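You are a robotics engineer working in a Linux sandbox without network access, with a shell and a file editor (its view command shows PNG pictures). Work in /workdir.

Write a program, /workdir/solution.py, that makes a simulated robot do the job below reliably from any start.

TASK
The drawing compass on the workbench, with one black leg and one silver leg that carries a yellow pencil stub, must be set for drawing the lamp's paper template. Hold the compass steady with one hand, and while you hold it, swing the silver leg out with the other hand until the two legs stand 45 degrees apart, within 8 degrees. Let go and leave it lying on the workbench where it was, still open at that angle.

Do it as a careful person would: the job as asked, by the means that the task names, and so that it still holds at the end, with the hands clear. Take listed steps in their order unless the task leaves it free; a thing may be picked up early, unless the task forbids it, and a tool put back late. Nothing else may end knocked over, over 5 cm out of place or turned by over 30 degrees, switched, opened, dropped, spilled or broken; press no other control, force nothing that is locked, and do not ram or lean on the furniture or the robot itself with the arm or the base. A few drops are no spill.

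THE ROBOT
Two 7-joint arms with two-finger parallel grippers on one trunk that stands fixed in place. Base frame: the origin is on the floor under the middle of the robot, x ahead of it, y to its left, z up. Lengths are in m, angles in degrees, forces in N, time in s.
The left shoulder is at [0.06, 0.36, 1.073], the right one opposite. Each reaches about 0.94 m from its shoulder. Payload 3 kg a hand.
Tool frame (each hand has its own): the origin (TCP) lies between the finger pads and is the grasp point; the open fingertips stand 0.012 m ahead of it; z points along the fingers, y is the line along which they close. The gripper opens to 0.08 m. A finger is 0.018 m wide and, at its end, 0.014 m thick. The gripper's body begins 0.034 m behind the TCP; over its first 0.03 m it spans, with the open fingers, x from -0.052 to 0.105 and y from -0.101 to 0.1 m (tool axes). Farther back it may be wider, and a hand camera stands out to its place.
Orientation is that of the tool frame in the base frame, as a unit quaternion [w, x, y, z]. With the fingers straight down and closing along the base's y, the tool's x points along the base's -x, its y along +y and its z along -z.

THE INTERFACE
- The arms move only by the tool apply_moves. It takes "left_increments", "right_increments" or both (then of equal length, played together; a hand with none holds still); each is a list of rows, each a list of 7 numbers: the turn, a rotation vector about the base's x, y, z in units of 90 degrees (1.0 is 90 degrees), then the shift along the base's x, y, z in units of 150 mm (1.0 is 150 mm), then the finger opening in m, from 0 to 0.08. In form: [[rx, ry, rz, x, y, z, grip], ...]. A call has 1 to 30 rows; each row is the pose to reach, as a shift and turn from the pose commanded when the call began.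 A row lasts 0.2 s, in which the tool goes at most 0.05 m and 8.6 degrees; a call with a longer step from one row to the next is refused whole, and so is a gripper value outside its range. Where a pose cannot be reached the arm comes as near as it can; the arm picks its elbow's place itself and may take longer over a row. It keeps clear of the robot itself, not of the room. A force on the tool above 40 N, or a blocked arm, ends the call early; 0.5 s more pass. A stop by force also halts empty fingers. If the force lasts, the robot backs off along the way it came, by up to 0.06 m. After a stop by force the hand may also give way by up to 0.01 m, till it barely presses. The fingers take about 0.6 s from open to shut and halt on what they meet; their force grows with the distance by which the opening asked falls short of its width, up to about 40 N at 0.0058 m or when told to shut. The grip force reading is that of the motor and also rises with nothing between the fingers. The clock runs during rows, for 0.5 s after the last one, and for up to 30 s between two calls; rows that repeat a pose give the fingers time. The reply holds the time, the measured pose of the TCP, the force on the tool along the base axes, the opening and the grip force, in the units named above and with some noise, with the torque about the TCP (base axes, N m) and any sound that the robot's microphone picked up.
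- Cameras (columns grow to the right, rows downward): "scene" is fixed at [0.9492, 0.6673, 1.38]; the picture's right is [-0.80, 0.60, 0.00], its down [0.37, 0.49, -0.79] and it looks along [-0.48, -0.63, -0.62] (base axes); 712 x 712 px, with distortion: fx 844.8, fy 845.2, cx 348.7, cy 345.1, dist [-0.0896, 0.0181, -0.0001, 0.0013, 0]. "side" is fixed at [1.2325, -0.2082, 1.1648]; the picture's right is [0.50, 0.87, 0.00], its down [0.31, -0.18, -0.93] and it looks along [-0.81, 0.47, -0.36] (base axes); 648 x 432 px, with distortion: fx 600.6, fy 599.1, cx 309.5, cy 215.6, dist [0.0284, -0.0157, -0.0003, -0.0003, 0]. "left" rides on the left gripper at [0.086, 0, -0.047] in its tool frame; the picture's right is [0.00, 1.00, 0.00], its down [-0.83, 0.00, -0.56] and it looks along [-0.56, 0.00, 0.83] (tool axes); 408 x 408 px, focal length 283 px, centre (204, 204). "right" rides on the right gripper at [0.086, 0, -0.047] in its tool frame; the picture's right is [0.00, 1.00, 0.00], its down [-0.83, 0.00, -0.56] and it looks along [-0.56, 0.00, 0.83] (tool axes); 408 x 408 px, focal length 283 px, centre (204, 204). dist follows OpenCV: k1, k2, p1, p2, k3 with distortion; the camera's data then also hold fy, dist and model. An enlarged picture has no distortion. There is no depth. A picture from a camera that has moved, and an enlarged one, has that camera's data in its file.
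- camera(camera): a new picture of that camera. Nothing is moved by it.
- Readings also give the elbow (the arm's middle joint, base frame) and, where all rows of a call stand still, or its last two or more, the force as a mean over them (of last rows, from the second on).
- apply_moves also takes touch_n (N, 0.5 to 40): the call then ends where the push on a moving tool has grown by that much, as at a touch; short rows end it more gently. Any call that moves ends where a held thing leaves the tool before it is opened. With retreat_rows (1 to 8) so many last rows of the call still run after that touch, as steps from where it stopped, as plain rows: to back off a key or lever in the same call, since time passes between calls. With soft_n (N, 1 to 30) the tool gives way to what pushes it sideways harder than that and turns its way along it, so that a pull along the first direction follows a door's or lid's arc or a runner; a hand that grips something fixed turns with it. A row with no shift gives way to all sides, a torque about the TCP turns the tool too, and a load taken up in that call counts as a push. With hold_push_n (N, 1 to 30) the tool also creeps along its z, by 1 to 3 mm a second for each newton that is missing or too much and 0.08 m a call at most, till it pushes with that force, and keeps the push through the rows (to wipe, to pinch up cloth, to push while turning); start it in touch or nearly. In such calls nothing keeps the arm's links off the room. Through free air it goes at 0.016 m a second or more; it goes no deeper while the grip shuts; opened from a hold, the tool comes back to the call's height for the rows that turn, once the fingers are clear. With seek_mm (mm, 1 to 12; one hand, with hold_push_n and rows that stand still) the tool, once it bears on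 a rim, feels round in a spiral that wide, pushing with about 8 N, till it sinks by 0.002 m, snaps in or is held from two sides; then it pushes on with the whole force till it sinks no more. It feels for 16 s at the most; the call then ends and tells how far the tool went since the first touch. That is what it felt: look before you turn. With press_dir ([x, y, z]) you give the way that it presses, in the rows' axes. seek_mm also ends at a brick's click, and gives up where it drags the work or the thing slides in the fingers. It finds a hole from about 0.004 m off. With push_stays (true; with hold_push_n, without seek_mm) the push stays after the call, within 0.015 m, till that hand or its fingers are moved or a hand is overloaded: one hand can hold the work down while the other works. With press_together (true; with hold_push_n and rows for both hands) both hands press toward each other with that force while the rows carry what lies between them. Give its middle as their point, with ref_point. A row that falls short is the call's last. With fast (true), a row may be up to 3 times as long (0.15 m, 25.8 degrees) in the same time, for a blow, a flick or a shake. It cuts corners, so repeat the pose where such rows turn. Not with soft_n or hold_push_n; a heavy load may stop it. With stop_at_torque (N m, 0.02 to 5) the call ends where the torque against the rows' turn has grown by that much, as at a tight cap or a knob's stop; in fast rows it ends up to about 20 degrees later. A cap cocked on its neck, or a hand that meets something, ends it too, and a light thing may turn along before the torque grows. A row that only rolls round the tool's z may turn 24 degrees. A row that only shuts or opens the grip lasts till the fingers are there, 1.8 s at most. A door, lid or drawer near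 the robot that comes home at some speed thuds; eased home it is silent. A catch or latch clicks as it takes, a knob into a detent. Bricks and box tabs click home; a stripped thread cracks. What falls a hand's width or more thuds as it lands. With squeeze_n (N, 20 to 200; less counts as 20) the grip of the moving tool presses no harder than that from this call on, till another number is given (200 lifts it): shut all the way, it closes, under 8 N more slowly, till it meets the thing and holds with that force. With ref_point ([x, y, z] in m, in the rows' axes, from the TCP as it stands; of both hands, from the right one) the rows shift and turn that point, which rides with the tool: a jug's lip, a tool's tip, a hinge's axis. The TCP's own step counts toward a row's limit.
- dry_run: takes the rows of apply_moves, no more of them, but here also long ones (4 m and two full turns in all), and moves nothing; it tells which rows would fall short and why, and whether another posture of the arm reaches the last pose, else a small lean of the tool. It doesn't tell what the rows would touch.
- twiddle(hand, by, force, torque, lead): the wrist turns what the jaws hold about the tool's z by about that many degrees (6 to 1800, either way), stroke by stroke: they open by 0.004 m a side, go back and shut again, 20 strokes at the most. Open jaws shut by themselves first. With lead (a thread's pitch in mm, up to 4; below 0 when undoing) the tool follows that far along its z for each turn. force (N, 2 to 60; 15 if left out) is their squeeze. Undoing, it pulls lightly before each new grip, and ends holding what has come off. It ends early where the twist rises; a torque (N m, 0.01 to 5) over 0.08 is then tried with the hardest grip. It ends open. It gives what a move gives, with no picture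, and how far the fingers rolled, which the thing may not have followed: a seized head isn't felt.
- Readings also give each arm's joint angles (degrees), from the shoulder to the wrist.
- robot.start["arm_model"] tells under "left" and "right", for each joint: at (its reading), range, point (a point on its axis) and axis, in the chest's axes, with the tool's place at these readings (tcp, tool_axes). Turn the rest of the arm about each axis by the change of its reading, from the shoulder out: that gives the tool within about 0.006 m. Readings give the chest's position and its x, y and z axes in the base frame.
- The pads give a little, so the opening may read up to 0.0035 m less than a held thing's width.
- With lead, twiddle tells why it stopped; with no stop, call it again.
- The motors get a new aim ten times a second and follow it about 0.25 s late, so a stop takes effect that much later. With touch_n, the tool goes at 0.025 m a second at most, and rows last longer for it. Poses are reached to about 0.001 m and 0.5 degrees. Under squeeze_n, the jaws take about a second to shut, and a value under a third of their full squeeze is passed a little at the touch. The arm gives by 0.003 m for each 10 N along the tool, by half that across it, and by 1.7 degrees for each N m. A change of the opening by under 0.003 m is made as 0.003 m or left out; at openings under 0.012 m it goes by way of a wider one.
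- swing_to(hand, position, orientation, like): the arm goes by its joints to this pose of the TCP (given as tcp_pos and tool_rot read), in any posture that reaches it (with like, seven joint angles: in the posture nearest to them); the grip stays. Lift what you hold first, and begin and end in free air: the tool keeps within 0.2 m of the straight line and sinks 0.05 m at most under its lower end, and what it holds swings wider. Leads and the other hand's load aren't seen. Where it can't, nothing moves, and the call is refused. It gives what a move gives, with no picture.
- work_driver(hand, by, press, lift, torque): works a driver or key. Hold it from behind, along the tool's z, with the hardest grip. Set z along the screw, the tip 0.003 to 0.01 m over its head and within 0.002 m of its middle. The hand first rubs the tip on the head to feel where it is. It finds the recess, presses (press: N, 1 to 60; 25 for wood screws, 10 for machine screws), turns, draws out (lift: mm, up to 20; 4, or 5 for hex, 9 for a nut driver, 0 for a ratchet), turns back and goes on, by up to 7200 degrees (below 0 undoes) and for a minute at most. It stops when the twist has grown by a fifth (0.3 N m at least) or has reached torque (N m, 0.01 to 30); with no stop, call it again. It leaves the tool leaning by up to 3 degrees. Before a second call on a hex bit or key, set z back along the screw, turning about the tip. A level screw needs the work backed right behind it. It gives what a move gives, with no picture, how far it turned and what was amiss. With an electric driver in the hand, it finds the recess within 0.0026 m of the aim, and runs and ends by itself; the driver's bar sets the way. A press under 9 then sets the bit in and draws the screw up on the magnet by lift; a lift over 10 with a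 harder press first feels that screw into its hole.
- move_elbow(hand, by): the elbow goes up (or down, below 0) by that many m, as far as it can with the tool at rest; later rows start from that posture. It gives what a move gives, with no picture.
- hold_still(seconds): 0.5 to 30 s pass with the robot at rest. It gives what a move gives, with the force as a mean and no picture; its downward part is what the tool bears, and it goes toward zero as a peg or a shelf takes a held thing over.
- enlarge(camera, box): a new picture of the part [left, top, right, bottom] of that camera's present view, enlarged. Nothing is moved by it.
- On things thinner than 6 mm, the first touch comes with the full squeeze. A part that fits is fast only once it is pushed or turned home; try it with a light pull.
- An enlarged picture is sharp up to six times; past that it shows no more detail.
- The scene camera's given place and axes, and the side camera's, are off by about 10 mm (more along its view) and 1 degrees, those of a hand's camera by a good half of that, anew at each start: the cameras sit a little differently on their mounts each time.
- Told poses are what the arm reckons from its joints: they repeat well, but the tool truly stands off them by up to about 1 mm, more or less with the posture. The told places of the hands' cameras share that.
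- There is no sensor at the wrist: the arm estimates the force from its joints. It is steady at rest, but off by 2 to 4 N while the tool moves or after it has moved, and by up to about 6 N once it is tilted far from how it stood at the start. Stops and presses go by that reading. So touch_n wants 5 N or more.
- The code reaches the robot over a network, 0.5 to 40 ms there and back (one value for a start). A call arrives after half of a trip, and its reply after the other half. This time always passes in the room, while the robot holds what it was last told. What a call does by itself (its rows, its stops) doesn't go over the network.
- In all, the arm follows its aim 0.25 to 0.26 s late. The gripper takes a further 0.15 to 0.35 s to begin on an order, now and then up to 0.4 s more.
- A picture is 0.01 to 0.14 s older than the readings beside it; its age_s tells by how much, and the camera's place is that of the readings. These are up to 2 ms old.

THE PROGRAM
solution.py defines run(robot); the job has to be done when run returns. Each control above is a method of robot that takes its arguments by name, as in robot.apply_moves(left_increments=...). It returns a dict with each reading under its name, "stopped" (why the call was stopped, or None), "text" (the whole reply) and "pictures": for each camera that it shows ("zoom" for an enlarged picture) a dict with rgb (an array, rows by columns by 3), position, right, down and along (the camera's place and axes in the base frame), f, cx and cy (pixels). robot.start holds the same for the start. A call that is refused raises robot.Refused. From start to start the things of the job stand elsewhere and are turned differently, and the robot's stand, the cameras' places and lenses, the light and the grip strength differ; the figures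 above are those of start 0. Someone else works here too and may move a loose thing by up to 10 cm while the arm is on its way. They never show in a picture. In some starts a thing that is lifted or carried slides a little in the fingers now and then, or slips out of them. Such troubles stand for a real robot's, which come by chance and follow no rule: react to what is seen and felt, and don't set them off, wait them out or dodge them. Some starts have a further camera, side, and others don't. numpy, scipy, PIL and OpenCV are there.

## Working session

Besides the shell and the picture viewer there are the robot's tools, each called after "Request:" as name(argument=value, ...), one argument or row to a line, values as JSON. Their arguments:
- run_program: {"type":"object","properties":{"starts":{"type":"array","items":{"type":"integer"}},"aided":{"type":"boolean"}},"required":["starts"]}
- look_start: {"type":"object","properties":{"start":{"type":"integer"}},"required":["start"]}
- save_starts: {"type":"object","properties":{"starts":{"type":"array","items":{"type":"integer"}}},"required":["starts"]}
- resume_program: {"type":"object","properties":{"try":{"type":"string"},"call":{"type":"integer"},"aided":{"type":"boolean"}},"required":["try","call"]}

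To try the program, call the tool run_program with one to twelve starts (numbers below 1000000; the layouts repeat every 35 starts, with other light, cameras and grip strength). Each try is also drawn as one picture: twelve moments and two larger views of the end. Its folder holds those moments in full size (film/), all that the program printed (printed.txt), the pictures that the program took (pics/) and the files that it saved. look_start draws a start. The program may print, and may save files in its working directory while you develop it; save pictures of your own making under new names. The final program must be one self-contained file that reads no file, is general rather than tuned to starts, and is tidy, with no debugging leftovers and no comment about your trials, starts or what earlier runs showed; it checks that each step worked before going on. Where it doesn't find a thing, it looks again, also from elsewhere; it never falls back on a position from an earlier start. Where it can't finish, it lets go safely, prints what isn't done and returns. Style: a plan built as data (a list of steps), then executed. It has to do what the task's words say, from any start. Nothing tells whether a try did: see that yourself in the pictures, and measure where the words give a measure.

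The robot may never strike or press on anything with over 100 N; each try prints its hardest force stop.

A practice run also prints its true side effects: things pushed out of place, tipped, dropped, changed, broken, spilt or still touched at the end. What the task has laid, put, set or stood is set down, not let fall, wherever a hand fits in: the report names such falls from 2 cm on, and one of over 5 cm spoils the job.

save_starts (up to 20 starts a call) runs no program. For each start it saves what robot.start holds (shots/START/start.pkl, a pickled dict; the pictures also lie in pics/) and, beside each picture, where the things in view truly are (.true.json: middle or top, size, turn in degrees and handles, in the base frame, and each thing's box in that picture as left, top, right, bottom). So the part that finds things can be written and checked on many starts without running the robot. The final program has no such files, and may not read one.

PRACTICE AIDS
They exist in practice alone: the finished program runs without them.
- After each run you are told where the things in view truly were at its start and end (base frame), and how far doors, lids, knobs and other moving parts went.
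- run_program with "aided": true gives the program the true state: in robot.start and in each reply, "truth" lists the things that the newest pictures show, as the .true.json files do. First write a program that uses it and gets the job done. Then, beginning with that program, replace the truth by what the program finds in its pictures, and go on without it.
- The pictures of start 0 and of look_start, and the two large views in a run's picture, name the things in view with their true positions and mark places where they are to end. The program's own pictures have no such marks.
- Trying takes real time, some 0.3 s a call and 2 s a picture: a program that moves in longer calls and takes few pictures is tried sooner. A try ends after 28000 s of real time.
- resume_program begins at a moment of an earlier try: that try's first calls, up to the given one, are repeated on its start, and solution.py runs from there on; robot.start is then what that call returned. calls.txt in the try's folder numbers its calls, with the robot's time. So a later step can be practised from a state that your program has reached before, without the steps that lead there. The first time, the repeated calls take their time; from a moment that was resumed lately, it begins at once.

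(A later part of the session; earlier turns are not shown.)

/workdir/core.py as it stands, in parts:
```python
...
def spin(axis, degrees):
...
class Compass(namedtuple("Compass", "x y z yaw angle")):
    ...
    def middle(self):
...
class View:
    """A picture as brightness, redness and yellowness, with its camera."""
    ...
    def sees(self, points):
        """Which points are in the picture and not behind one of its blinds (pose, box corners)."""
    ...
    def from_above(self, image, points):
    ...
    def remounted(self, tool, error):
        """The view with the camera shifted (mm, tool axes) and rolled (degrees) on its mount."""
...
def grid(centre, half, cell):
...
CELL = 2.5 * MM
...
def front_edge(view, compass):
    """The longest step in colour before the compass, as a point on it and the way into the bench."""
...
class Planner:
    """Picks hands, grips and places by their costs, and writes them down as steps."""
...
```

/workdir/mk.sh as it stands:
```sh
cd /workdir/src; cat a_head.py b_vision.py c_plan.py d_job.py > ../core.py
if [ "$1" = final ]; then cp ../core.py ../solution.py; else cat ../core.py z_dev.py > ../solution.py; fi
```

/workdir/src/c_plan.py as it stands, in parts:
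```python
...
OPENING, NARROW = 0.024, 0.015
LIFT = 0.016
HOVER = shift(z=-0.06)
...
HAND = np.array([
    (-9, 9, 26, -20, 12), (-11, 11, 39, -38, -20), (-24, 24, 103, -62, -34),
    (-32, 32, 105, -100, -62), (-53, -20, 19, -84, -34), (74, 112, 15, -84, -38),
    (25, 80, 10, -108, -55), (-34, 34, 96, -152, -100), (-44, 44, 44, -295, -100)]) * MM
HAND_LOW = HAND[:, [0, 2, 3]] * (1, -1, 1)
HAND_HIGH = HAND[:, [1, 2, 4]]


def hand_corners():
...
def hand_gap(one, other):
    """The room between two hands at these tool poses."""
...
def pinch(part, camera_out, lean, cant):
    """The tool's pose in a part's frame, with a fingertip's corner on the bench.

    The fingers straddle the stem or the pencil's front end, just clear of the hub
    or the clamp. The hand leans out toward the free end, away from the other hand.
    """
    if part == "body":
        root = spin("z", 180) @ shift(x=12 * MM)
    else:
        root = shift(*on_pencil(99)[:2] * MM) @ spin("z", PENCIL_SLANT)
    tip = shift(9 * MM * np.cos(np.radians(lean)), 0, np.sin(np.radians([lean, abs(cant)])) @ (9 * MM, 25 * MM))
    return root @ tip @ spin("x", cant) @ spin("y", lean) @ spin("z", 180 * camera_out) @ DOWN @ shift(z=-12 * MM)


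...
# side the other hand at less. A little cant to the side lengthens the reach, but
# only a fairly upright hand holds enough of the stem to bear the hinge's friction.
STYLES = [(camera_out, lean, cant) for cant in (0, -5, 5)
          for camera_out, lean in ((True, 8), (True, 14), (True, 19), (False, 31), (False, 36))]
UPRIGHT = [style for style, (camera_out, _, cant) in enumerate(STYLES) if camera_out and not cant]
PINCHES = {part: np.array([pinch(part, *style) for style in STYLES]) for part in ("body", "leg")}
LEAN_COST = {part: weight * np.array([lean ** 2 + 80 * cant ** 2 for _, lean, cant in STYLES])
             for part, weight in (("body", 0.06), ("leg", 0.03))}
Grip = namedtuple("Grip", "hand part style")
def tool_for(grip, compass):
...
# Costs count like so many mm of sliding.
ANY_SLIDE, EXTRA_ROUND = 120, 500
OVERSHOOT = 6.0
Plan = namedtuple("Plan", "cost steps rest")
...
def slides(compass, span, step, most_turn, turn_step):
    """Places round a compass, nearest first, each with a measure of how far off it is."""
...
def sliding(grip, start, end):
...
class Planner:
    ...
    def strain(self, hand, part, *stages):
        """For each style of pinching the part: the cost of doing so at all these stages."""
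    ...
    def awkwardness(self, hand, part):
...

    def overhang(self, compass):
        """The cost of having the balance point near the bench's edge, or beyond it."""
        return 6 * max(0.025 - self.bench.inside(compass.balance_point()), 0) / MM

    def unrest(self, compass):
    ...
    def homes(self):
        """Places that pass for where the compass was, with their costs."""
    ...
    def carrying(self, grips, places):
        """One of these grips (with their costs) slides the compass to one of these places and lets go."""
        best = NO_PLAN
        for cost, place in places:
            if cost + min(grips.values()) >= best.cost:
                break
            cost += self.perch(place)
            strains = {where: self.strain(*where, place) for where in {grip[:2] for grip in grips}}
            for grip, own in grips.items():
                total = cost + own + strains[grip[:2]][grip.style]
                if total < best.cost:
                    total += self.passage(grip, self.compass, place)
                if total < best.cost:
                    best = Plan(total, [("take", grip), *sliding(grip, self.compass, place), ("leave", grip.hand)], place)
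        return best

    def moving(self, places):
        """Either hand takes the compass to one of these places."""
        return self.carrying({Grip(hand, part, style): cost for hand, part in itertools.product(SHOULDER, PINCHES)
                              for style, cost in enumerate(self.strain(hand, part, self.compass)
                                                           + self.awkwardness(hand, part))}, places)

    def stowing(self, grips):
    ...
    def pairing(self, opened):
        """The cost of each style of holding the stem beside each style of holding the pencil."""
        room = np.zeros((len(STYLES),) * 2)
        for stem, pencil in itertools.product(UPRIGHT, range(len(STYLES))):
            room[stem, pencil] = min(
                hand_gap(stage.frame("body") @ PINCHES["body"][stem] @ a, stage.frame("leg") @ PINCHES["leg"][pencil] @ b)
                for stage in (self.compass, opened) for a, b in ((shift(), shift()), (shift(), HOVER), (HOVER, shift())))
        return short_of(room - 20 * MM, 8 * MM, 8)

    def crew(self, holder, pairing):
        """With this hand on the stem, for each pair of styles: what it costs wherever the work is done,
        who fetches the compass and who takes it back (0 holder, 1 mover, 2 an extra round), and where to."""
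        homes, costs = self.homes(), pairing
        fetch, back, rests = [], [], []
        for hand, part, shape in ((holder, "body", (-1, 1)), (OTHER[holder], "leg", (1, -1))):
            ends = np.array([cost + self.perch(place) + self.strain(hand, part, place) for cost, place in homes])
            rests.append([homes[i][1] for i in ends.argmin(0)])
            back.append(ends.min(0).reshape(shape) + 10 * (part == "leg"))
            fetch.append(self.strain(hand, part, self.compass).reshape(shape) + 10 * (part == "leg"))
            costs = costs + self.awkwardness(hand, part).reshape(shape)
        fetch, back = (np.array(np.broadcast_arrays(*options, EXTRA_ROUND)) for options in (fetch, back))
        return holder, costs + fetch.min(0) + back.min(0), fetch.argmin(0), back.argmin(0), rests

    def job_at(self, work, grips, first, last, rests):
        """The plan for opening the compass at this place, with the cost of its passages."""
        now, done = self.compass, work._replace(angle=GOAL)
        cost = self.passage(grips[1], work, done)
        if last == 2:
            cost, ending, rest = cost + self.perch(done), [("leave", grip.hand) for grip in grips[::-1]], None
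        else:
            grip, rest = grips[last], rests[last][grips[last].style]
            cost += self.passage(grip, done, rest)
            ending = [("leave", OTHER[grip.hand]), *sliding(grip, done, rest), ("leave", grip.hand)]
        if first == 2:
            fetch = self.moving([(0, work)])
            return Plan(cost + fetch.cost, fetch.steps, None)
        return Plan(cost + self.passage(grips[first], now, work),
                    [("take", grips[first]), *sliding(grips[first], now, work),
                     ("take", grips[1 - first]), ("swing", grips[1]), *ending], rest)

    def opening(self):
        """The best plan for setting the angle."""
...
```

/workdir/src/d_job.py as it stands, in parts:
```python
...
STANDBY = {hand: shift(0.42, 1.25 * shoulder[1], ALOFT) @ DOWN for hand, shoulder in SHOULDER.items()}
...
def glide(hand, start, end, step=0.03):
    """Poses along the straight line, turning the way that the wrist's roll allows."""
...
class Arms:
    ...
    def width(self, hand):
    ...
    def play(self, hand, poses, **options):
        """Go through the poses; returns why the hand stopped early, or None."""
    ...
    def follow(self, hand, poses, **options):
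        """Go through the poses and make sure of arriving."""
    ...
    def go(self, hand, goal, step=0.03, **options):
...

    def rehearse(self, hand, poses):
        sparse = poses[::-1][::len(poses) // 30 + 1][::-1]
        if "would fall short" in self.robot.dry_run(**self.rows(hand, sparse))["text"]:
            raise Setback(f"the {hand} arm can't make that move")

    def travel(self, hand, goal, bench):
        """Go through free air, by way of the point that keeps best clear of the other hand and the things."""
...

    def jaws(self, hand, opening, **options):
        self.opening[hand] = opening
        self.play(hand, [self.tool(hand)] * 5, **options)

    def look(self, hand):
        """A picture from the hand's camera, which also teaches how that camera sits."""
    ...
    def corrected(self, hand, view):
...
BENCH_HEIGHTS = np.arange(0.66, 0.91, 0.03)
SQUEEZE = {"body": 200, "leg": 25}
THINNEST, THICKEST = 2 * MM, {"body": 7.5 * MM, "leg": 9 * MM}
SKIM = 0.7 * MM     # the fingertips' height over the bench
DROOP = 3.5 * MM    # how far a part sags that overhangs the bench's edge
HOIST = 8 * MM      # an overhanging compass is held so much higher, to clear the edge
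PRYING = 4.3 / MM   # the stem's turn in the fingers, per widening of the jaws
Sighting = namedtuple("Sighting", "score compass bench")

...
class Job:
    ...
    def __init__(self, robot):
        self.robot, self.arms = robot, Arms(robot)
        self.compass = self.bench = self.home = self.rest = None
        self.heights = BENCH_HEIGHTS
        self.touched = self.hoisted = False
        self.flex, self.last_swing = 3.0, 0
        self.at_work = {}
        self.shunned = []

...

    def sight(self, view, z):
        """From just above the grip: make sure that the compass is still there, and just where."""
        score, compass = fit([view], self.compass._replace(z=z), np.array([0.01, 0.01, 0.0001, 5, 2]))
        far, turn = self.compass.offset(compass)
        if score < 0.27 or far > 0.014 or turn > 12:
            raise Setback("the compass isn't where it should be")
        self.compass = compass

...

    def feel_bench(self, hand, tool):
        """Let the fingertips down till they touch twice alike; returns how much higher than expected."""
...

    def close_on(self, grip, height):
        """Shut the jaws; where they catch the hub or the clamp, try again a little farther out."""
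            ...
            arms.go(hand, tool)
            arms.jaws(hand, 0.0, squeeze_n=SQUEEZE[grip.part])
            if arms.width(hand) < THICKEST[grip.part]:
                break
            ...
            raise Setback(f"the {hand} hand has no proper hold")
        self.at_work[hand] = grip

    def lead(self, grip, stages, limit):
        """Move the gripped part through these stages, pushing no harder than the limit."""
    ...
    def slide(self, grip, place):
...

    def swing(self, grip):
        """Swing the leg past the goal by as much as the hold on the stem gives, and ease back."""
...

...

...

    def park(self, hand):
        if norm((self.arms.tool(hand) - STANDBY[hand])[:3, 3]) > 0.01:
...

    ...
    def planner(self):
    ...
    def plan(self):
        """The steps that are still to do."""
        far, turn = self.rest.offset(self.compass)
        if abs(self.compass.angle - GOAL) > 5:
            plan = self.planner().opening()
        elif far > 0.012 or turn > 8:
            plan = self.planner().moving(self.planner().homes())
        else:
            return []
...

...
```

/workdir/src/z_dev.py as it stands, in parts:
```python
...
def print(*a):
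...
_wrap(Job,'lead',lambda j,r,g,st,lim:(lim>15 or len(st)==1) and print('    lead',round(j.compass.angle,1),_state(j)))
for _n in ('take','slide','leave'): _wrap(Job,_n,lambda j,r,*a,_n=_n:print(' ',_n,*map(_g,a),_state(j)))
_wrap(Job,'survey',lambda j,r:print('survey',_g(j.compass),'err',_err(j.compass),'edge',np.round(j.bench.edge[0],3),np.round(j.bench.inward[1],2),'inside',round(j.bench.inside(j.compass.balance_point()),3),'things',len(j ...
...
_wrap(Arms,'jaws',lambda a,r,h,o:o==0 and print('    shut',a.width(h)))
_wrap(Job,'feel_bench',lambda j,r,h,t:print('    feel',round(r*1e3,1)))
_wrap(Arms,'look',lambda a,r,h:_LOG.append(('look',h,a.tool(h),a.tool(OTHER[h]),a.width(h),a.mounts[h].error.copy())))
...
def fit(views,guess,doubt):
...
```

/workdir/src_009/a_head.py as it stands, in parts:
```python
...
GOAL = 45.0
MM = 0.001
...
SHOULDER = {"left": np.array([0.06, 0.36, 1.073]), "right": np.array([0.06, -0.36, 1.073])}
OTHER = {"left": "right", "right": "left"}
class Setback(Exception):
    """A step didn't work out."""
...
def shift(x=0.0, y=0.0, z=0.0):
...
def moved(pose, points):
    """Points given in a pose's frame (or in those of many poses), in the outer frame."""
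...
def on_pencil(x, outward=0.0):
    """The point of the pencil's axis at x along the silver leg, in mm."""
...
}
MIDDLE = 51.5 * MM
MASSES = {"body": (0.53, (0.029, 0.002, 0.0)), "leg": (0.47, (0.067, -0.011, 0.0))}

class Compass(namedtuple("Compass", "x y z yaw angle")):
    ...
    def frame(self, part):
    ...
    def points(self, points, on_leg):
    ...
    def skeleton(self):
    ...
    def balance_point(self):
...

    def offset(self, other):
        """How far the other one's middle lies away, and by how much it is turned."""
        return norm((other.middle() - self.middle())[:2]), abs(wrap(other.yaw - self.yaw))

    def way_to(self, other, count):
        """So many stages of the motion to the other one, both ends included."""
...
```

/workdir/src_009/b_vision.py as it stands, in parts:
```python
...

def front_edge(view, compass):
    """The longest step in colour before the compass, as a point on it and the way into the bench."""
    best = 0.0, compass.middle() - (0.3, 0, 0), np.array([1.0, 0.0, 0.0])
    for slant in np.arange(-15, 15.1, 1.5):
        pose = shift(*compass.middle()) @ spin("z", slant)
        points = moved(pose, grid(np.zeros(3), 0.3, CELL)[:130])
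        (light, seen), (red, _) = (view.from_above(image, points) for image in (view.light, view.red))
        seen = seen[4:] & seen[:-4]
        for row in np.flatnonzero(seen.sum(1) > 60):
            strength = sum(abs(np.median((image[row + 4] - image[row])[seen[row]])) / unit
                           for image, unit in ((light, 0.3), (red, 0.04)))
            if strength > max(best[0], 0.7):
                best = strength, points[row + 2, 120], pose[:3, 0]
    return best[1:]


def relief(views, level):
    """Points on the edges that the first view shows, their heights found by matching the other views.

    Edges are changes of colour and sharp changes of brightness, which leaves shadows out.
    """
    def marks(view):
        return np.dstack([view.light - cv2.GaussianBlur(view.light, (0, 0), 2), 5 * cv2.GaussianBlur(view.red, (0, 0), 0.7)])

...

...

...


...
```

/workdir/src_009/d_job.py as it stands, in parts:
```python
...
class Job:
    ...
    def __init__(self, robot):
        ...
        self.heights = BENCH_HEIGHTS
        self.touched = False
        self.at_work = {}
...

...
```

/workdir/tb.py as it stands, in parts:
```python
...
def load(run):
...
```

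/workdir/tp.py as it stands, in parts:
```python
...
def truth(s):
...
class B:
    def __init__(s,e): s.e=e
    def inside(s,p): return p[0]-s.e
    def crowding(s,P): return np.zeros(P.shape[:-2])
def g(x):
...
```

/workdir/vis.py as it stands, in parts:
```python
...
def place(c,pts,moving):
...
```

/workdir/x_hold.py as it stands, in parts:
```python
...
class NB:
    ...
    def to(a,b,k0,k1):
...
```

View /workdir/shots/3/pics/000_scene.png

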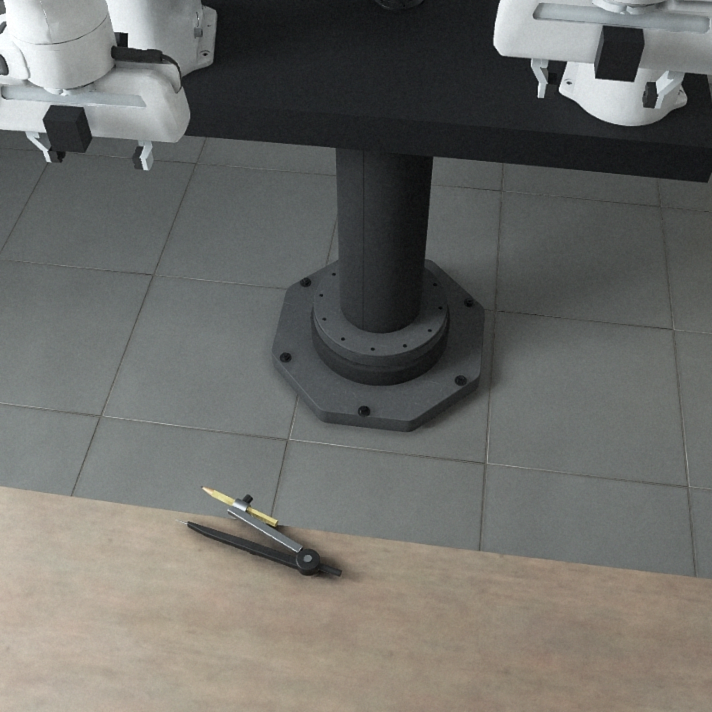

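View /workdir/runs/010_start3/film.png

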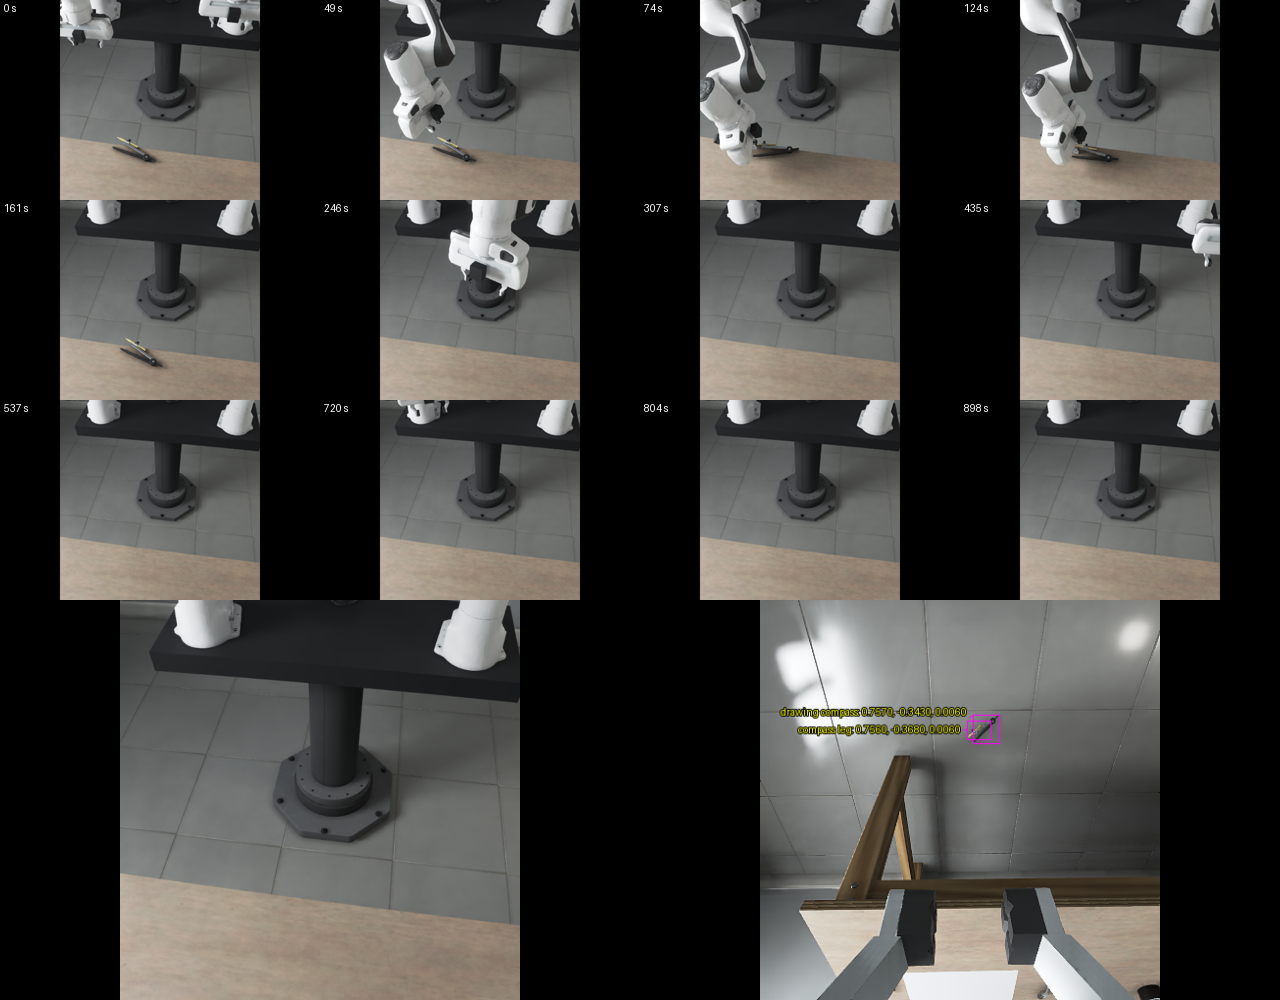

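```bash
cd /workdir && cp -r src src_010 && python - <<'EOF'
import re
def sub(path, old, new):
    s=open(path).read()
    assert s.count(old)==1, (path, old, s.count(old))
    open(path,'w').write(s.replace(old,new))

# ---- compass
sub('src/a_head.py','''MIDDLE = 51.5 * MM
''','''FEET = np.array([(0, 0, 0), on_pencil(86)]) * MM
MIDDLE = 51.5 * MM
''')
sub('src/a_head.py','''    def offset(self, other):
''','''    def urged(self, by):
        """With the leg turned on about the pencil's front end, and pushed as many mm toward the hinge."""
        x, y, *_ = self.frame("leg") @ (-0.8 * by * MM, 1.9 * by * MM, 0, 1)
        return self._replace(x=x, y=y, angle=self.angle + by)

    def offset(self, other):
''')

# ---- planner
P='src/c_plan.py'
sub(P,'''    The fingers straddle the stem or the pencil's front end, just clear of the hub
    or the clamp. The hand leans out toward the free end, away from the other hand.''','''    The fingers straddle the stem right at the hub, or the pencil's front end just
    clear of the clamp. The hand leans out toward the free end, away from the other hand.''')
sub(P,'shift(x=12 * MM)\n','shift(x=9.3 * MM)\n')
sub(P,'''# only a fairly upright hand holds enough of the stem to bear the hinge's friction.''','''# only fairly upright hands hold firmly enough to bear the hinge's friction.''')
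sub(P,'''(("body", 0.06), ("leg", 0.03))}''','''(("body", 0.15), ("leg", 0.03))}''')
sub(P,'''HAND_HIGH = HAND[:, [1, 2, 4]]
''','''HAND_HIGH = HAND[:, [1, 2, 4]]
FINGERTIPS = np.array([(x, y, 12) for x in (-9, 9) for y in (-25, 25)]) * MM
''')
sub(P,'''ANY_SLIDE, EXTRA_ROUND = 120, 500''','''ANY_SLIDE, NO_FOOTING, EXTRA_ROUND = 120, 200, 500''')
sub(P,'''    def overhang(self, compass):
        """The cost of having the balance point near the bench's edge, or beyond it."""
        return 6 * max(0.025 - self.bench.inside(compass.balance_point()), 0) / MM
''','''    def footing(self, part, compass):
        """For each style: whether the compass lies flat and the lowest fingertip comes down on the bench."""
        tips = moved(compass.frame(part) @ PINCHES[part], FINGERTIPS)
        flat = self.bench.inside(compass.points(FEET, np.array([False, True]))).min() > 5 * MM
        return flat & ((self.bench.inside(tips) > 10 * MM) & (tips[..., 2] < compass.z + MM)).any(-1)

    def overhang(self, compass):
        """The cost of having the balance point or the hinge near the bench's edge, or beyond it."""
        inside = self.bench.inside(np.array([compass.balance_point(), compass[:3]]))
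        return np.maximum((0.025, 0.008) - inside, 0) @ (6, 4) / MM
''')
sub(P,'''                    best = Plan(total, [("take", grip), *sliding(grip, self.compass, place), ("leave", grip.hand)], place)
        return best

    def moving(self, places):
        """Either hand takes the compass to one of these places."""
        return self.carrying({Grip(hand, part, style): cost for hand, part in itertools.product(SHOULDER, PINCHES)
                              for style, cost in enumerate(self.strain(hand, part, self.compass)
                                                           + self.awkwardness(hand, part))}, places)
''','''                    steps = [("catch", grip), ("carry", grip, place)]
                    if self.footing(grip.part, self.compass)[grip.style]:
                        steps = [("take", grip), *sliding(grip, self.compass, place)]
                    best = Plan(total, [*steps, ("leave", grip.hand)], place)
        return best

    def moving(self, places):
        """Either hand takes the compass to one of these places."""
        grips = {}
        for hand, part in itertools.product(SHOULDER, PINCHES):
            costs = self.strain(hand, part, self.compass) + self.awkwardness(hand, part)
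            for style, footing in enumerate(self.footing(part, self.compass)):
                grips[Grip(hand, part, style)] = costs[style] + NO_FOOTING * (not footing)
        return self.carrying(grips, places)

    def fetching(self):
        """Either hand brings the compass to where it lies well on the bench, in easy reach of an upright hand."""
        def handy(place):
            return self.bench.inside(place.skeleton()).min() > 0.015 and any(
                ((self.strain(hand, part, place) < 10) & self.footing(part, place))[UPRIGHT].any()
                for hand, part in itertools.product(SHOULDER, PINCHES))

        places = ((far, place) for far, place in slides(self.compass, 0.2, 0.02, 90, 10) if far > 15 and handy(place))
        return self.moving(places)._replace(rest=None)
''')
sub(P,'''itertools.product(UPRIGHT, range(len(STYLES))):''','''itertools.product(UPRIGHT, UPRIGHT):''')
sub(P,'''        who fetches the compass and who takes it back (0 holder, 1 mover, 2 an extra round), and where to."""''',
 '''        who grips first and who takes the compass back (0 holder, 1 mover, 2 an extra round), and where to."""''')
sub(P,'''            fetch.append(self.strain(hand, part, self.compass).reshape(shape) + 10 * (part == "leg"))
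            costs = costs + self.awkwardness(hand, part).reshape(shape)
        fetch, back = (np.array(np.broadcast_arrays(*options, EXTRA_ROUND)) for options in (fetch, back))
''','''            start = np.where(self.footing(part, self.compass), self.strain(hand, part, self.compass), np.inf)
            fetch.append(start.reshape(shape) + 10 * (part == "leg"))
            costs = costs + self.awkwardness(hand, part).reshape(shape)
        fetch, back = np.array(np.broadcast_arrays(*fetch)), np.array(np.broadcast_arrays(*back, EXTRA_ROUND))
''')
sub(P,'''        if first == 2:
            fetch = self.moving([(0, work)])
            return Plan(cost + fetch.cost, fetch.steps, None)
''','')

# ---- job
J='src/d_job.py'
sub(J,'''    def jaws(self, hand, opening, **options):
        self.opening[hand] = opening
        self.play(hand, [self.tool(hand)] * 5, **options)''','''    def jaws(self, hand, opening):
        self.opening[hand] = opening
        self.play(hand, [self.tool(hand)] * 5)''')
sub(J,'''SQUEEZE = {"body": 200, "leg": 25}
''','')
sub(J,'''DROOP = 3.5 * MM    # how far a part sags that overhangs the bench's edge
HOIST = 8 * MM      # an overhanging compass is held so much higher, to clear the edge
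PRYING = 4.3 / MM   # the stem's turn in the fingers, per widening of the jaws
''','''HOP = 10 * MM       # an overhanging compass is lifted so much, to clear the bench's edge
PRYING = 4.3 / MM   # the stem's turn in the fingers, per widening of the jaws
MOST_GIVE = 14.0    # turned farther than this, the stem would leave the fingers
''')
sub(J,'''self.touched = self.hoisted = False''','''self.touched = False''')
s=open(J).read()
a=s.index('    def sight(self, view, z):'); b=s.index('    def feel_bench(')
s=s[:a]+'''    def sight(self, view, guess, doubt):
        """From just above the grip: make sure that the compass is still there, and just where."""
        score, compass = fit([view], guess, np.array([*doubt, 5, 2]))
        far, turn = self.compass.offset(compass)
        if score < 0.27 or far > 0.014 or turn > 12:
            raise Setback("the compass isn't where it should be")
        self.compass = compass

    # Steps

    def holds(self):
        return [grip for hand, grip in self.at_work.items() if grip and self.arms.width(hand) > THINNEST]

    def jaw_room(self, tool):
        return OPENING if self.bench.inside(tool[:3, 3]) > 0 else NARROW

    def hover(self, grip):
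        """Bring the open hand over its grip; returns what its camera sees."""
        self.at_work[grip.hand] = None
        self.arms.opening[grip.hand] = OPENING
        self.arms.travel(grip.hand, tool_for(grip, self.compass) @ HOVER, self.bench)
        return self.arms.corrected(grip.hand, self.arms.look(grip.hand))

    def take(self, grip):
        """Grip a part at the bench's level, which the first hand feels."""
        first, view = not self.holds(), self.hover(grip)
        self.sight(view, self.compass, HEIGHT_KNOWN)
        floor = self.compass.z + self.feel_bench(grip)
        if first and np.isfinite(floor):
            self.sight(view, self.compass._replace(z=floor), HEIGHT_KNOWN)
            self.heights = [floor]
        self.close_on(grip, max(floor + SKIM - self.compass.z, 0))

    def catch(self, grip):
        """Grip a part that sags over the bench's edge, at the height where it is seen."""
        self.sight(self.hover(grip), self.compass, PLACE_KNOWN)
        self.close_on(grip, max(self.feel_bench(grip) + SKIM, -2 * MM))

'''+s[b:]
a=s.index('    def feel_bench('); b=s.index('    def close_on(')
s=s[:a]+'''    def feel_bench(self, grip):
        """Let the fingertips down till they touch twice alike; returns how much higher than expected."""
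        arms, hand, tool = self.arms, grip.hand, tool_for(grip, self.compass)
        arms.opening[hand] = self.jaw_room(tool)
        arms.go(hand, shift(z=LIFT) @ tool, 0.005, touch_n=8)
        last = np.inf
        for _ in range(4):
            if not arms.sink(hand, shift(z=-8 * MM) @ tool):
                return -np.inf
            height = arms.tool(hand)[2, 3] - tool[2, 3]
            if abs(height - last) < 0.7 * MM and height < 6.5 * MM:
                return height
            last = height
            arms.go(hand, shift(z=height + 3 * MM) @ tool)
        raise Setback(f"something is under the {hand} hand's fingers")

'''+s[b:]
a=s.index('    def swing(self, grip):'); b=s.index('    def park(')
s=s[:a]+'''    def carry(self, grip, place):
        """Lift the compass clear of the bench's edge, take it to the place and set it down."""
        level = self.compass.z
        self.lead(grip, [self.compass._replace(z=level + HOP)], 12)
        self.slide(grip, place)
        self.arms.sink(grip.hand, shift(z=-HOP) @ self.arms.tool(grip.hand))
        self.compass = self.compass._replace(z=level)

    def swing(self, grip):
        """Swing the leg past the goal by as much as the hold on the stem gives, and ease back.

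        The hand also twists and pushes the pencil, which takes load off that hold;
        it does so more as the stem pries the jaws apart, but keeps clear of the other hand.
        """
        arms, holder, start = self.arms, OTHER[grip.hand], self.compass
        held = np.linalg.solve(start.frame("leg"), arms.tool(grip.hand))
        way, snug = np.sign(GOAL - start.angle), arms.width(holder)
        angle, give, urge = start.angle, self.flex, 4.0
        while give < MOST_GIVE and (rest := way * (GOAL - angle) + give) > 1.5:
            stages = [start._replace(angle=angle + way * min(rest, 8)).urged(way * by) for by in np.linspace(urge, 0, 9)]
            stages = [stage for stage in stages if hand_gap(stage.frame("leg") @ held, arms.tool(holder)) > 10 * MM]
            if not stages:
                break
            self.lead(grip, self.compass.way_to(stages[0], 7)[1:] + stages[:1], 30)
            prying = PRYING * (arms.width(holder) - snug)
            angle, give, urge = angle + way * min(rest, 8), self.flex + prying, np.clip(3 + prying, urge, 8)
        self.lead(grip, self.compass.way_to(start._replace(angle=angle - way * give), 8)[1:], 30)
        if abs(self.compass.angle - GOAL) > 4:
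            raise Setback("the hold on the stem gives too much")
        self.last_swing = way

    def leave(self, hand):
        """Let go and get clear."""
        arms, tool = self.arms, self.arms.tool(hand)
        self.at_work[hand] = None
        if not arms.opening[hand]:
            arms.jaws(hand, self.jaw_room(tool))
            if arms.width(hand) < arms.opening[hand] - 4 * MM:
                raise Setback(f"the {hand} hand doesn't open")
        if tool[2, 3] < self.compass.z + 0.04:
            arms.follow(hand, glide(hand, tool, shift(z=LIFT) @ tool, 0.005)
                        + glide(hand, shift(z=LIFT) @ tool, tool @ HOVER, 0.015))
        arms.travel(hand, STANDBY[hand], self.bench)
        del self.at_work[hand]

'''+s[b:]
open(J,'w').write(s)
sub(J,'''            arms.jaws(hand, 0.0, squeeze_n=SQUEEZE[grip.part])
''','''            arms.jaws(hand, 0.0)
''')
sub(J,'''        self.at_work[hand] = grip
''','''        self.at_work[hand], self.touched = grip, True
''')
sub(J,'''    def rehearse(self, hand, poses):''','''    def sink(self, hand, goal):
        """Go slowly toward the goal; returns whether the hand touched something on the way."""
        return bool(self.play(hand, glide(hand, self.tool(hand), goal, 2 * MM), touch_n=5))

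    def rehearse(self, hand, poses):''')
sub(J,'''Sighting = namedtuple(''','''HEIGHT_KNOWN, PLACE_KNOWN = np.array([(10, 10, 0.1), (0.5, 0.5, 3)]) * MM
Sighting = namedtuple(''')
sub(J,'''        far, turn = self.rest.offset(self.compass)
        if abs(self.compass.angle - GOAL) > 5:
            plan = self.planner().opening()
        elif far > 0.012 or turn > 8:
            plan = self.planner().moving(self.planner().homes())
''','''        planner, (far, turn) = self.planner(), self.rest.offset(self.compass)
        if abs(self.compass.angle - GOAL) > 5:
            plan = planner.opening()
            plan = plan if plan.steps else planner.fetching()
        elif far > 0.012 or turn > 8:
            plan = planner.moving(planner.homes())
''')
Z='src/z_dev.py'
sub(Z,"for _n in ('take','slide','leave')","for _n in ('take','catch','slide','carry','leave')")
sub(Z,"lambda j,r,h,t:print('    feel'","lambda j,r,g:print('    feel'")
EOF
sh mk.sh; cat tb.py; cat th.py
```

```text
import sys,pickle
from core import *
from mont import tile
def load(run):
    L=pickle.load(open(f'runs/{run}/log.pkl','rb')); out=[]
    for i,e in enumerate(L):
        if e[0]=='pic':
            d=dict(cam=e[1],pic=e[2],truth=Compass(*e[3]) if e[3] else None)
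            if i+1<len(L) and L[i+1][0]=='look': d.update(hand=L[i+1][1],tool=L[i+1][2],other=L[i+1][3],width=L[i+1][4],error=L[i+1][5])
            if i+2<len(L) and L[i+2][0]=='fit' and L[i+2][1]==1 and 'hand' in d: d.update(guess=Compass(*L[i+2][2]),score=L[i+2][4],got=Compass(*L[i+2][5]))
            out.append(d)
    return out
if __name__=='__main__':
    ims=[]
    for run in sys.argv[1:]:
        D=[d for d in load(run) if 'hand' in d][:3][::-1]; V=[View(d['pic']).remounted(d['tool'],D[0]['error']) for d in D]
        c=D[0]['truth']._replace(z=0.782); B=Bench(V,c); im=cv2.resize(D[0]['pic']['rgb'][...,::-1],None,fx=1.5,fy=1.5)
        for p in B.things:
            h=(p[2]-c.z); u=V[0].project(p)*1.5; cv2.circle(im,(int(u[0]),int(u[1])),0,(0,0,255) if h>.05 else (0,200,255) if h>.012 else (255,0,0),-1)
        a,b=(V[0].project(B.edge+k*np.cross(B.inward,UP))*1.5 for k in (-.3,.3)); cv2.line(im,tuple(a.astype(int)),tuple(b.astype(int)),(0,255,0),1)
        cv2.putText(im,run,(5,15),0,.5,(0,255,255)); ims.append(im)
    cv2.imwrite('pics/z.png',tile(ims,min(3,len(ims))))
import sys,glob,pickle
from core import *
from tb import load
def err(t,c,part):
    d=np.linalg.solve(t.frame(part),c.frame(part))
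    P=PINCHES[part][1]; e=(d@P-P)[:3,3]*1e3
    return np.round([*e,wrap(c.yaw-t.yaw),c.angle-t.angle],1)
def hovers(pat):
    out=[]
    for run in sorted(glob.glob('runs/'+pat)):
        for d in load(run[5:]):
            if 'guess' in d and d['truth'] and d['width']<0.03 and d['truth'].offset(d['guess'])[0]<0.02:
                t=d['truth']; tip=(d['tool']@shift(z=0.06))[:3,3]
                d['part']=min(PINCHES,key=lambda p:norm((t.frame(p)@PINCHES[p][1])[:3,3]-tip)); d['run']=run[5:]
                v=View(d['pic']); v.blinds=[(d['other'],HAND_LOW,HAND_HIGH),(d['tool'],*FINGERS)]
                d['view']=v.remounted(d['tool'],d['error']); out.append(d)
    return out
if __name__=='__main__':
    for d in hovers(sys.argv[1]):
        t=d['truth']; row=[]
        for g,doubt in ((d['guess'],[0.01,0.01,0.001,5,2]),(d['guess'],[0.01,0.01,0.004,5,2]),(d['got']._replace(z=0.7803),[0.01,0.01,0.0001,5,2])):
            s,c=fit([d['view']],g,np.array(doubt)); row.append('%.2f %-28s'%(s,' '.join('%4.1f'%x for x in err(t,c,d['part']))))
        print('%-12s %-5s %-4s'%(d['run'],d['hand'],d['part']),'|'.join(row),flush=True)
```

```bash
cd /workdir && python - <<'EOF'
def sub(path, old, new):
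    s=open(path).read()
    assert s.count(old)==1, (path, old, s.count(old))
    open(path,'w').write(s.replace(old,new))
J='src/d_job.py'
sub(J,'''MOST_GIVE = 14.0    # turned farther than this, the stem would leave the fingers''','''MOST_PRYING = 11.0  # turned farther than this, the stem would leave the fingers''')
sub(J,'''        angle, give, urge = start.angle, self.flex, 4.0
        while give < MOST_GIVE and (rest := way * (GOAL - angle) + give) > 1.5:
            stages = [start._replace(angle=angle + way * min(rest, 8)).urged(way * by) for by in np.linspace(urge, 0, 9)]
''','''        angle, prying, urge = start.angle, 0.0, 4.0
        while prying < MOST_PRYING and (rest := way * (GOAL - angle) + self.flex + prying) > 1.5:
            aim = angle + way * min(rest, 8)
            stages = [start._replace(angle=aim).urged(way * by) for by in np.linspace(urge, 0, 9)]
''')
sub(J,'''            prying = PRYING * (arms.width(holder) - snug)
            angle, give, urge = angle + way * min(rest, 8), self.flex + prying, np.clip(3 + prying, urge, 8)
        self.lead(grip, self.compass.way_to(start._replace(angle=angle - way * give), 8)[1:], 30)
''','''            angle, prying = aim, PRYING * (arms.width(holder) - snug)
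            urge = np.clip(3 + prying, urge, 8)
        eased = start._replace(angle=angle - way * (self.flex + prying))
        self.lead(grip, self.compass.way_to(eased, 8)[1:], 30)
''')
sub(J,'''if abs(self.compass.angle - GOAL) > 4:
            raise Setback("the hold''','''if abs(eased.angle - GOAL) > 4:
            raise Setback("the hold''')
EOF
sh mk.sh
cat > te.py <<'EOF'
import sys,glob
from core import *
from tb import load
def prof(view, compass):
    out=[]
    for slant in np.arange(-15, 15.1, 1.5):
        pose = shift(*compass.middle()) @ spin("z", slant)
        points = moved(pose, grid(np.zeros(3), 0.3, CELL)[:130])
        (light, seen), (red, _) = (view.from_above(image, points) for image in (view.light, view.red))
        seen = seen[4:] & seen[:-4]
        s=np.zeros(126)
        for row in np.flatnonzero(seen.sum(1) > 60):
            s[row] = sum(abs(np.median((image[row + 4] - image[row])[seen[row]])) / unit for image, unit in ((light, 0.3), (red, 0.04)))
        out.append((s.max(),slant,s,points[2:-2,120,0]))
    return max(out,key=lambda x:x[0])
import matplotlib; matplotlib.use('Agg'); import matplotlib.pyplot as plt
rows=[]
for run in sorted(glob.glob('runs/009_*')+glob.glob('runs/010_*')):
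    D=[d for d in load(run[5:]) if 'hand' in d and d['tool'][2,3]>1.0]
    for k in range(0,min(len(D),9 if run.endswith('_start3') else 3),3):
        d=D[k]; c=D[k+2]['truth']._replace(z=0.781)
        v=View(d['pic']).remounted(d['tool'],D[k+2]['error'])
        rows.append((run[5:],prof(v,c),front_edge(v,c)[0][0]))
fig,ax=plt.subplots(6,4,figsize=(16,11))
for a,(n,(m,sl,s,x),e) in zip(ax.flat,rows):
    a.plot(x,s,'.-'); a.axvline(e,c='r'); a.set_title(f'{n} {sl} {e:.3f}',fontsize=9)
plt.tight_layout(); plt.savefig('pics/z.png',dpi=80)
EOF
python te.py
```

```text
Traceback (most recent call last):
  File "/workdir/te.py", line 16, in <module>
    import matplotlib; matplotlib.use('Agg'); import matplotlib.pyplot as plt
    ^^^^^^^^^^^^^^^^^
ModuleNotFoundError: No module named 'matplotlib'
```

```bash
cd /workdir && python - <<'EOF'
s=open('te.py').read()
s=s.replace("import matplotlib; matplotlib.use('Agg'); import matplotlib.pyplot as plt\n","")
s=s[:s.index("fig,ax=")]+'''for n,(m,sl,s,x),e in rows:
    i=s.argmax(); print('%-12s %4.1f %.3f'%(n,sl,e),' '.join('%3.0f'%(v*10) for v in s[max(i-8,0):i+22]))
'''
open('te.py','w').write(s)
EOF
python te.py
```

```text
009_start1   -15.0 0.533   1   1   1   1   1   1   1   1   2   2   1   1   1   1
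009_start10   0.0 0.581   1   1  10  30  34  33  29  34  39  39   2   0   0   0   0   1   1   0   0   0   1   0   1   1   1   1   1   1   1   1
009_start16   1.5 0.636   0   0   0   0   0   0  15  23  24  20   6   1   1   1   1   0   1   1   1   0   0   0   1   1   1   1   0   1   1   1
009_start20   0.0 0.631   1   1   2  22  33  23  31  30  41  31   1   1   1   1   1   1   0   0   0   1   0   0   0   0   1   1   1   0   0   0
009_start25   0.0 0.634   3   2   2   6  26  21  28  27  30  12   0   0   1   1   1   1   0   1   1   1   0   0   1   1   1   1   0   0   1   0
009_start26   0.0 0.582   1   1   5  32  39  29  24  32  41  32   2   0   0   0   1   1   1   1   0   1   0   1   1   1   1   1   1   0   0   0
009_start3    0.0 0.827   8   9   3  10   2   2  33  39  43  35   9   1   1   1   0   0   0   0   0   1   1   0   0   0   0   0   0
009_start3    0.0 0.324   0   0   0   0   0   0   0   1   7   1   2   2   2   2
009_start3    3.0 0.324   0   0   0   0   0   0   1   2   2   2
009_start4    0.0 0.676   0   0   0  18   6   1   1   2  30  20  22  22  30   5   0   1   1   1   1   1   1   0   0   1   0   0   0   1   1   0
009_start5    0.0 0.623   3   2   0   0   1   2  14  39  44  40  11  38  44  39  12   1   0   0   1   1   0   0   0   1   0   0   0   0   0   1
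009_start6   15.0 0.484   0   0   0   1   1   1   2   2   2   1   1   0   1   1   1   1   1   1   0   0   0   0   0   0   0   0   0   0   0   0
009_start7    0.0 0.629   0   0   5  29  38  36  33  22  43  40  39   5   1   0   0   0   0   0   0   0   0   1   0   0   1   1   1   1   1   1
009_start8    3.0 0.630   0   2   3   3   3   8  14  26  29  24  16   1   2   1   1   0   0   0   0   0   0   1   0   1   1   1   0   0   1   1
010_start10   0.0 0.584   1   8  30  35  36  29  34  40  42   3   1   0   0   0   1   1   0   0   1   1   0   1   0   1   1   1   1   1   1   1
010_start3    0.0 0.827   8   9   4   9   3   1  31  39  43  36  10   1   1   1   1   0   0   0   0   1   1   0   0   0   1   1   0
010_start3    0.0 0.830  19   6   5   8   2  23  39  40  40  16   1   1   0   0   0   0   0   1   1   1   1   0   0   0   1   1   1   0   0   0
010_start3    0.0 0.815   0   0   0   1   0   5  25  41  45  35  12  27  42  43  32  10   1   1   1   1   1   1   0   0   0   1   0   0   0   1
010_start30   0.0 0.634   2   1   2  19  36  30  28  27  39  35   5   0   0   0   0   1   0   1   0   1   0   0   1   1   1   1   1   1   1   1
010_start4    0.0 0.688   4   0   1   7  27  21  22  22  28   1   0   1   1   1   1   1   1   0   1   0   0   0   1   1   1   0   0   0   0   1
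010_start5    0.0 0.623   2   2   0   0   1   2  15  40  44  39  10  38  44  38  11   1   1   1   1   1   0   0   0   1   0   0   0   0   0   0
010_start8    3.0 0.630   2   2   3   3   3   7  14  27  29  23  15   1   1   1   1   0   0   0   0   0   0   1   0   1   1   1   0   0   1   1
```

```bash
cd /workdir && python - <<'EOF'
P='src/b_vision.py'
s=open(P).read()
a=s.index('def front_edge('); b=s.index('def relief(')
s=s[:a]+'''def front_edge(view, compass):
    """The longest step in colour before the compass, as a point on it and the way into the bench.

    The bench's front face makes two such steps; the inner one is the top's edge.
    """
    best = 0.7, compass.middle() - (0.3, 0, 0), np.array([1.0, 0.0, 0.0])
    for slant in np.arange(-15, 15.1, 1.5):
        pose = shift(*compass.middle()) @ spin("z", slant)
        points = moved(pose, grid(np.zeros(3), 0.3, CELL)[:130])
        (light, seen), (red, _) = (view.from_above(image, points) for image in (view.light, view.red))
        seen = seen[4:] & seen[:-4]
        steps = np.zeros(len(seen))
        for row in np.flatnonzero(seen.sum(1) > 60):
            steps[row] = sum(abs(np.median((image[row + 4] - image[row])[seen[row]])) / unit
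                             for image, unit in ((light, 0.3), (red, 0.04)))
        if steps.max() > best[0]:
            row = np.flatnonzero(steps[:steps.argmax() + 16] > 0.55 * steps.max())[-1]
            best = steps.max(), points[row + 1, 120], pose[:3, 0]
    return best[1:]


'''+s[b:]
open(P,'w').write(s)
t=open('tp.py').read()
t=t.replace("def inside(s,p): return p[0]-s.e","def inside(s,p): return np.asarray(p)[...,0]-s.e")
t=t[:t.index("if __name__")]+'''EDGE={3:0.832,4:0.688,8:0.63,5:0.637,30:0.637,10:0.584}
if __name__=='__main__':
  for s in map(int,sys.argv[1:]):
    c=home=truth(s); rest=home
    for rnd in range(5):
        t=time.time(); P=Planner(B(EDGE.get(s,0.58)),cur if rnd else c,home,[]); cur=P.compass
        far,turn=rest.offset(cur)
        if abs(cur.angle-45)>5:
            pl=P.opening(); pl=pl if pl.steps else P.fetching()
        elif far>0.012 or turn>8: pl=P.moving(P.homes())
        else: break
        st=pl.steps
        if st is None: print(s,'NONE',round(time.time()-t,1)); break
        print(s,np.round(c.middle()[:2],2),c.yaw,*[x[0]+' '+g(x[-1]) for x in st],'cost',round(pl.cost),'t',round(time.time()-t,1),flush=True)
        rest=pl.rest or home
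        for x in st:
            if x[0] in('slide','carry'): cur=x[-1]._replace(angle=cur.angle)
            if x[0]=='swing': cur=cur._replace(angle=45.)
'''
open('tp.py','w').write(t)
EOF
sh mk.sh; python te.py | cut -c1-25; python tp.py 3 4 8 30 0 6 20 25 16 9 | cut -c1-220
```

```text
009_start1   -15.0 0.533 
009_start10   0.0 0.581  
009_start16   1.5 0.636  
009_start20   0.0 0.631  
009_start25   0.0 0.631  
009_start26   0.0 0.582  
009_start3    0.0 0.827  
009_start3    0.0 0.324  
009_start3    3.0 0.324  
009_start4    0.0 0.683  
009_start5    0.0 0.633  
009_start6   15.0 0.484  
009_start7    0.0 0.632  
009_start8    3.0 0.630  
010_start10   0.0 0.581  
010_start3    0.0 0.827  
010_start3    0.0 0.827  
010_start3    0.0 0.827  
010_start30   0.0 0.634  
010_start4    0.0 0.686  
010_start5    0.0 0.633  
010_start8    3.0 0.630  
3 [ 0.85 -0.02] -103.0 catch r:leg:out19 carry (60 -80 -10) leave r cost 349 t 0.5
3 [ 0.85 -0.02] -103.0 take r:leg:out19 slide (-20 20 20) take l:body:out14 swing r:leg:out19 leave l slide (24 0 0) leave r cost 752 t 7.0
4 [0.86 0.05] -84.0 take r:leg:in31c5 slide (-20 0 0) leave r cost 129 t 0.3
4 [0.86 0.05] -84.0 take l:body:out14 slide (-40 0 0) take r:leg:out19 swing r:leg:out19 leave l slide (0 0 0) leave r cost 194 t 0.3
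8 [ 0.82 -0.02] 99.0 take l:leg:in31c-5 slide (-20 0 0) leave l cost 132 t 0.3
8 [ 0.82 -0.02] 99.0 take r:body:out14 slide (-100 40 20) take l:leg:out19 swing l:leg:out19 leave l slide (0 0 -8) leave r cost 320 t 0.5
30 [0.71 0.18] 77.0 take r:body:out14 slide (0 0 20) take l:leg:out19 swing l:leg:out19 leave l slide (0 0 0) leave r cost 199 t 0.3
0 [0.77 0.2 ] -155.0 take l:leg:out19 slide (-60 -40 -100) take r:body:out14 swing l:leg:out19 leave r slide (0 0 0) leave l cost 374 t 0.8
6 [0.78 0.17] 157.0 take l:leg:out19 slide (-80 -20 -50) take r:body:out14 swing l:leg:out19 leave r slide (0 0 0) leave l cost 325 t 0.5
20 [ 0.81 -0.13] -166.0 take r:leg:out19 slide (0 0 100) take l:body:out14 swing r:leg:out19 leave l slide (0 0 0) leave r cost 318 t 0.6
25 [ 0.82 -0.  ] 145.0 take l:leg:out19 slide (-100 -20 -10) take r:body:out14 swing l:leg:out19 leave r slide (0 0 8) leave l cost 327 t 0.4
16 [ 0.87 -0.04] -12.0 take l:body:out14 slide (-40 -0 -60) take r:leg:out19 swing r:leg:out19 leave r slide (0 0 0) leave l cost 291 t 0.6
9 [0.87 0.08] -39.0 take l:body:out14 slide (-60 -20 -40) take r:leg:out19 swing r:leg:out19 leave r slide (0 0 0) leave l cost 278 t 0.5
```

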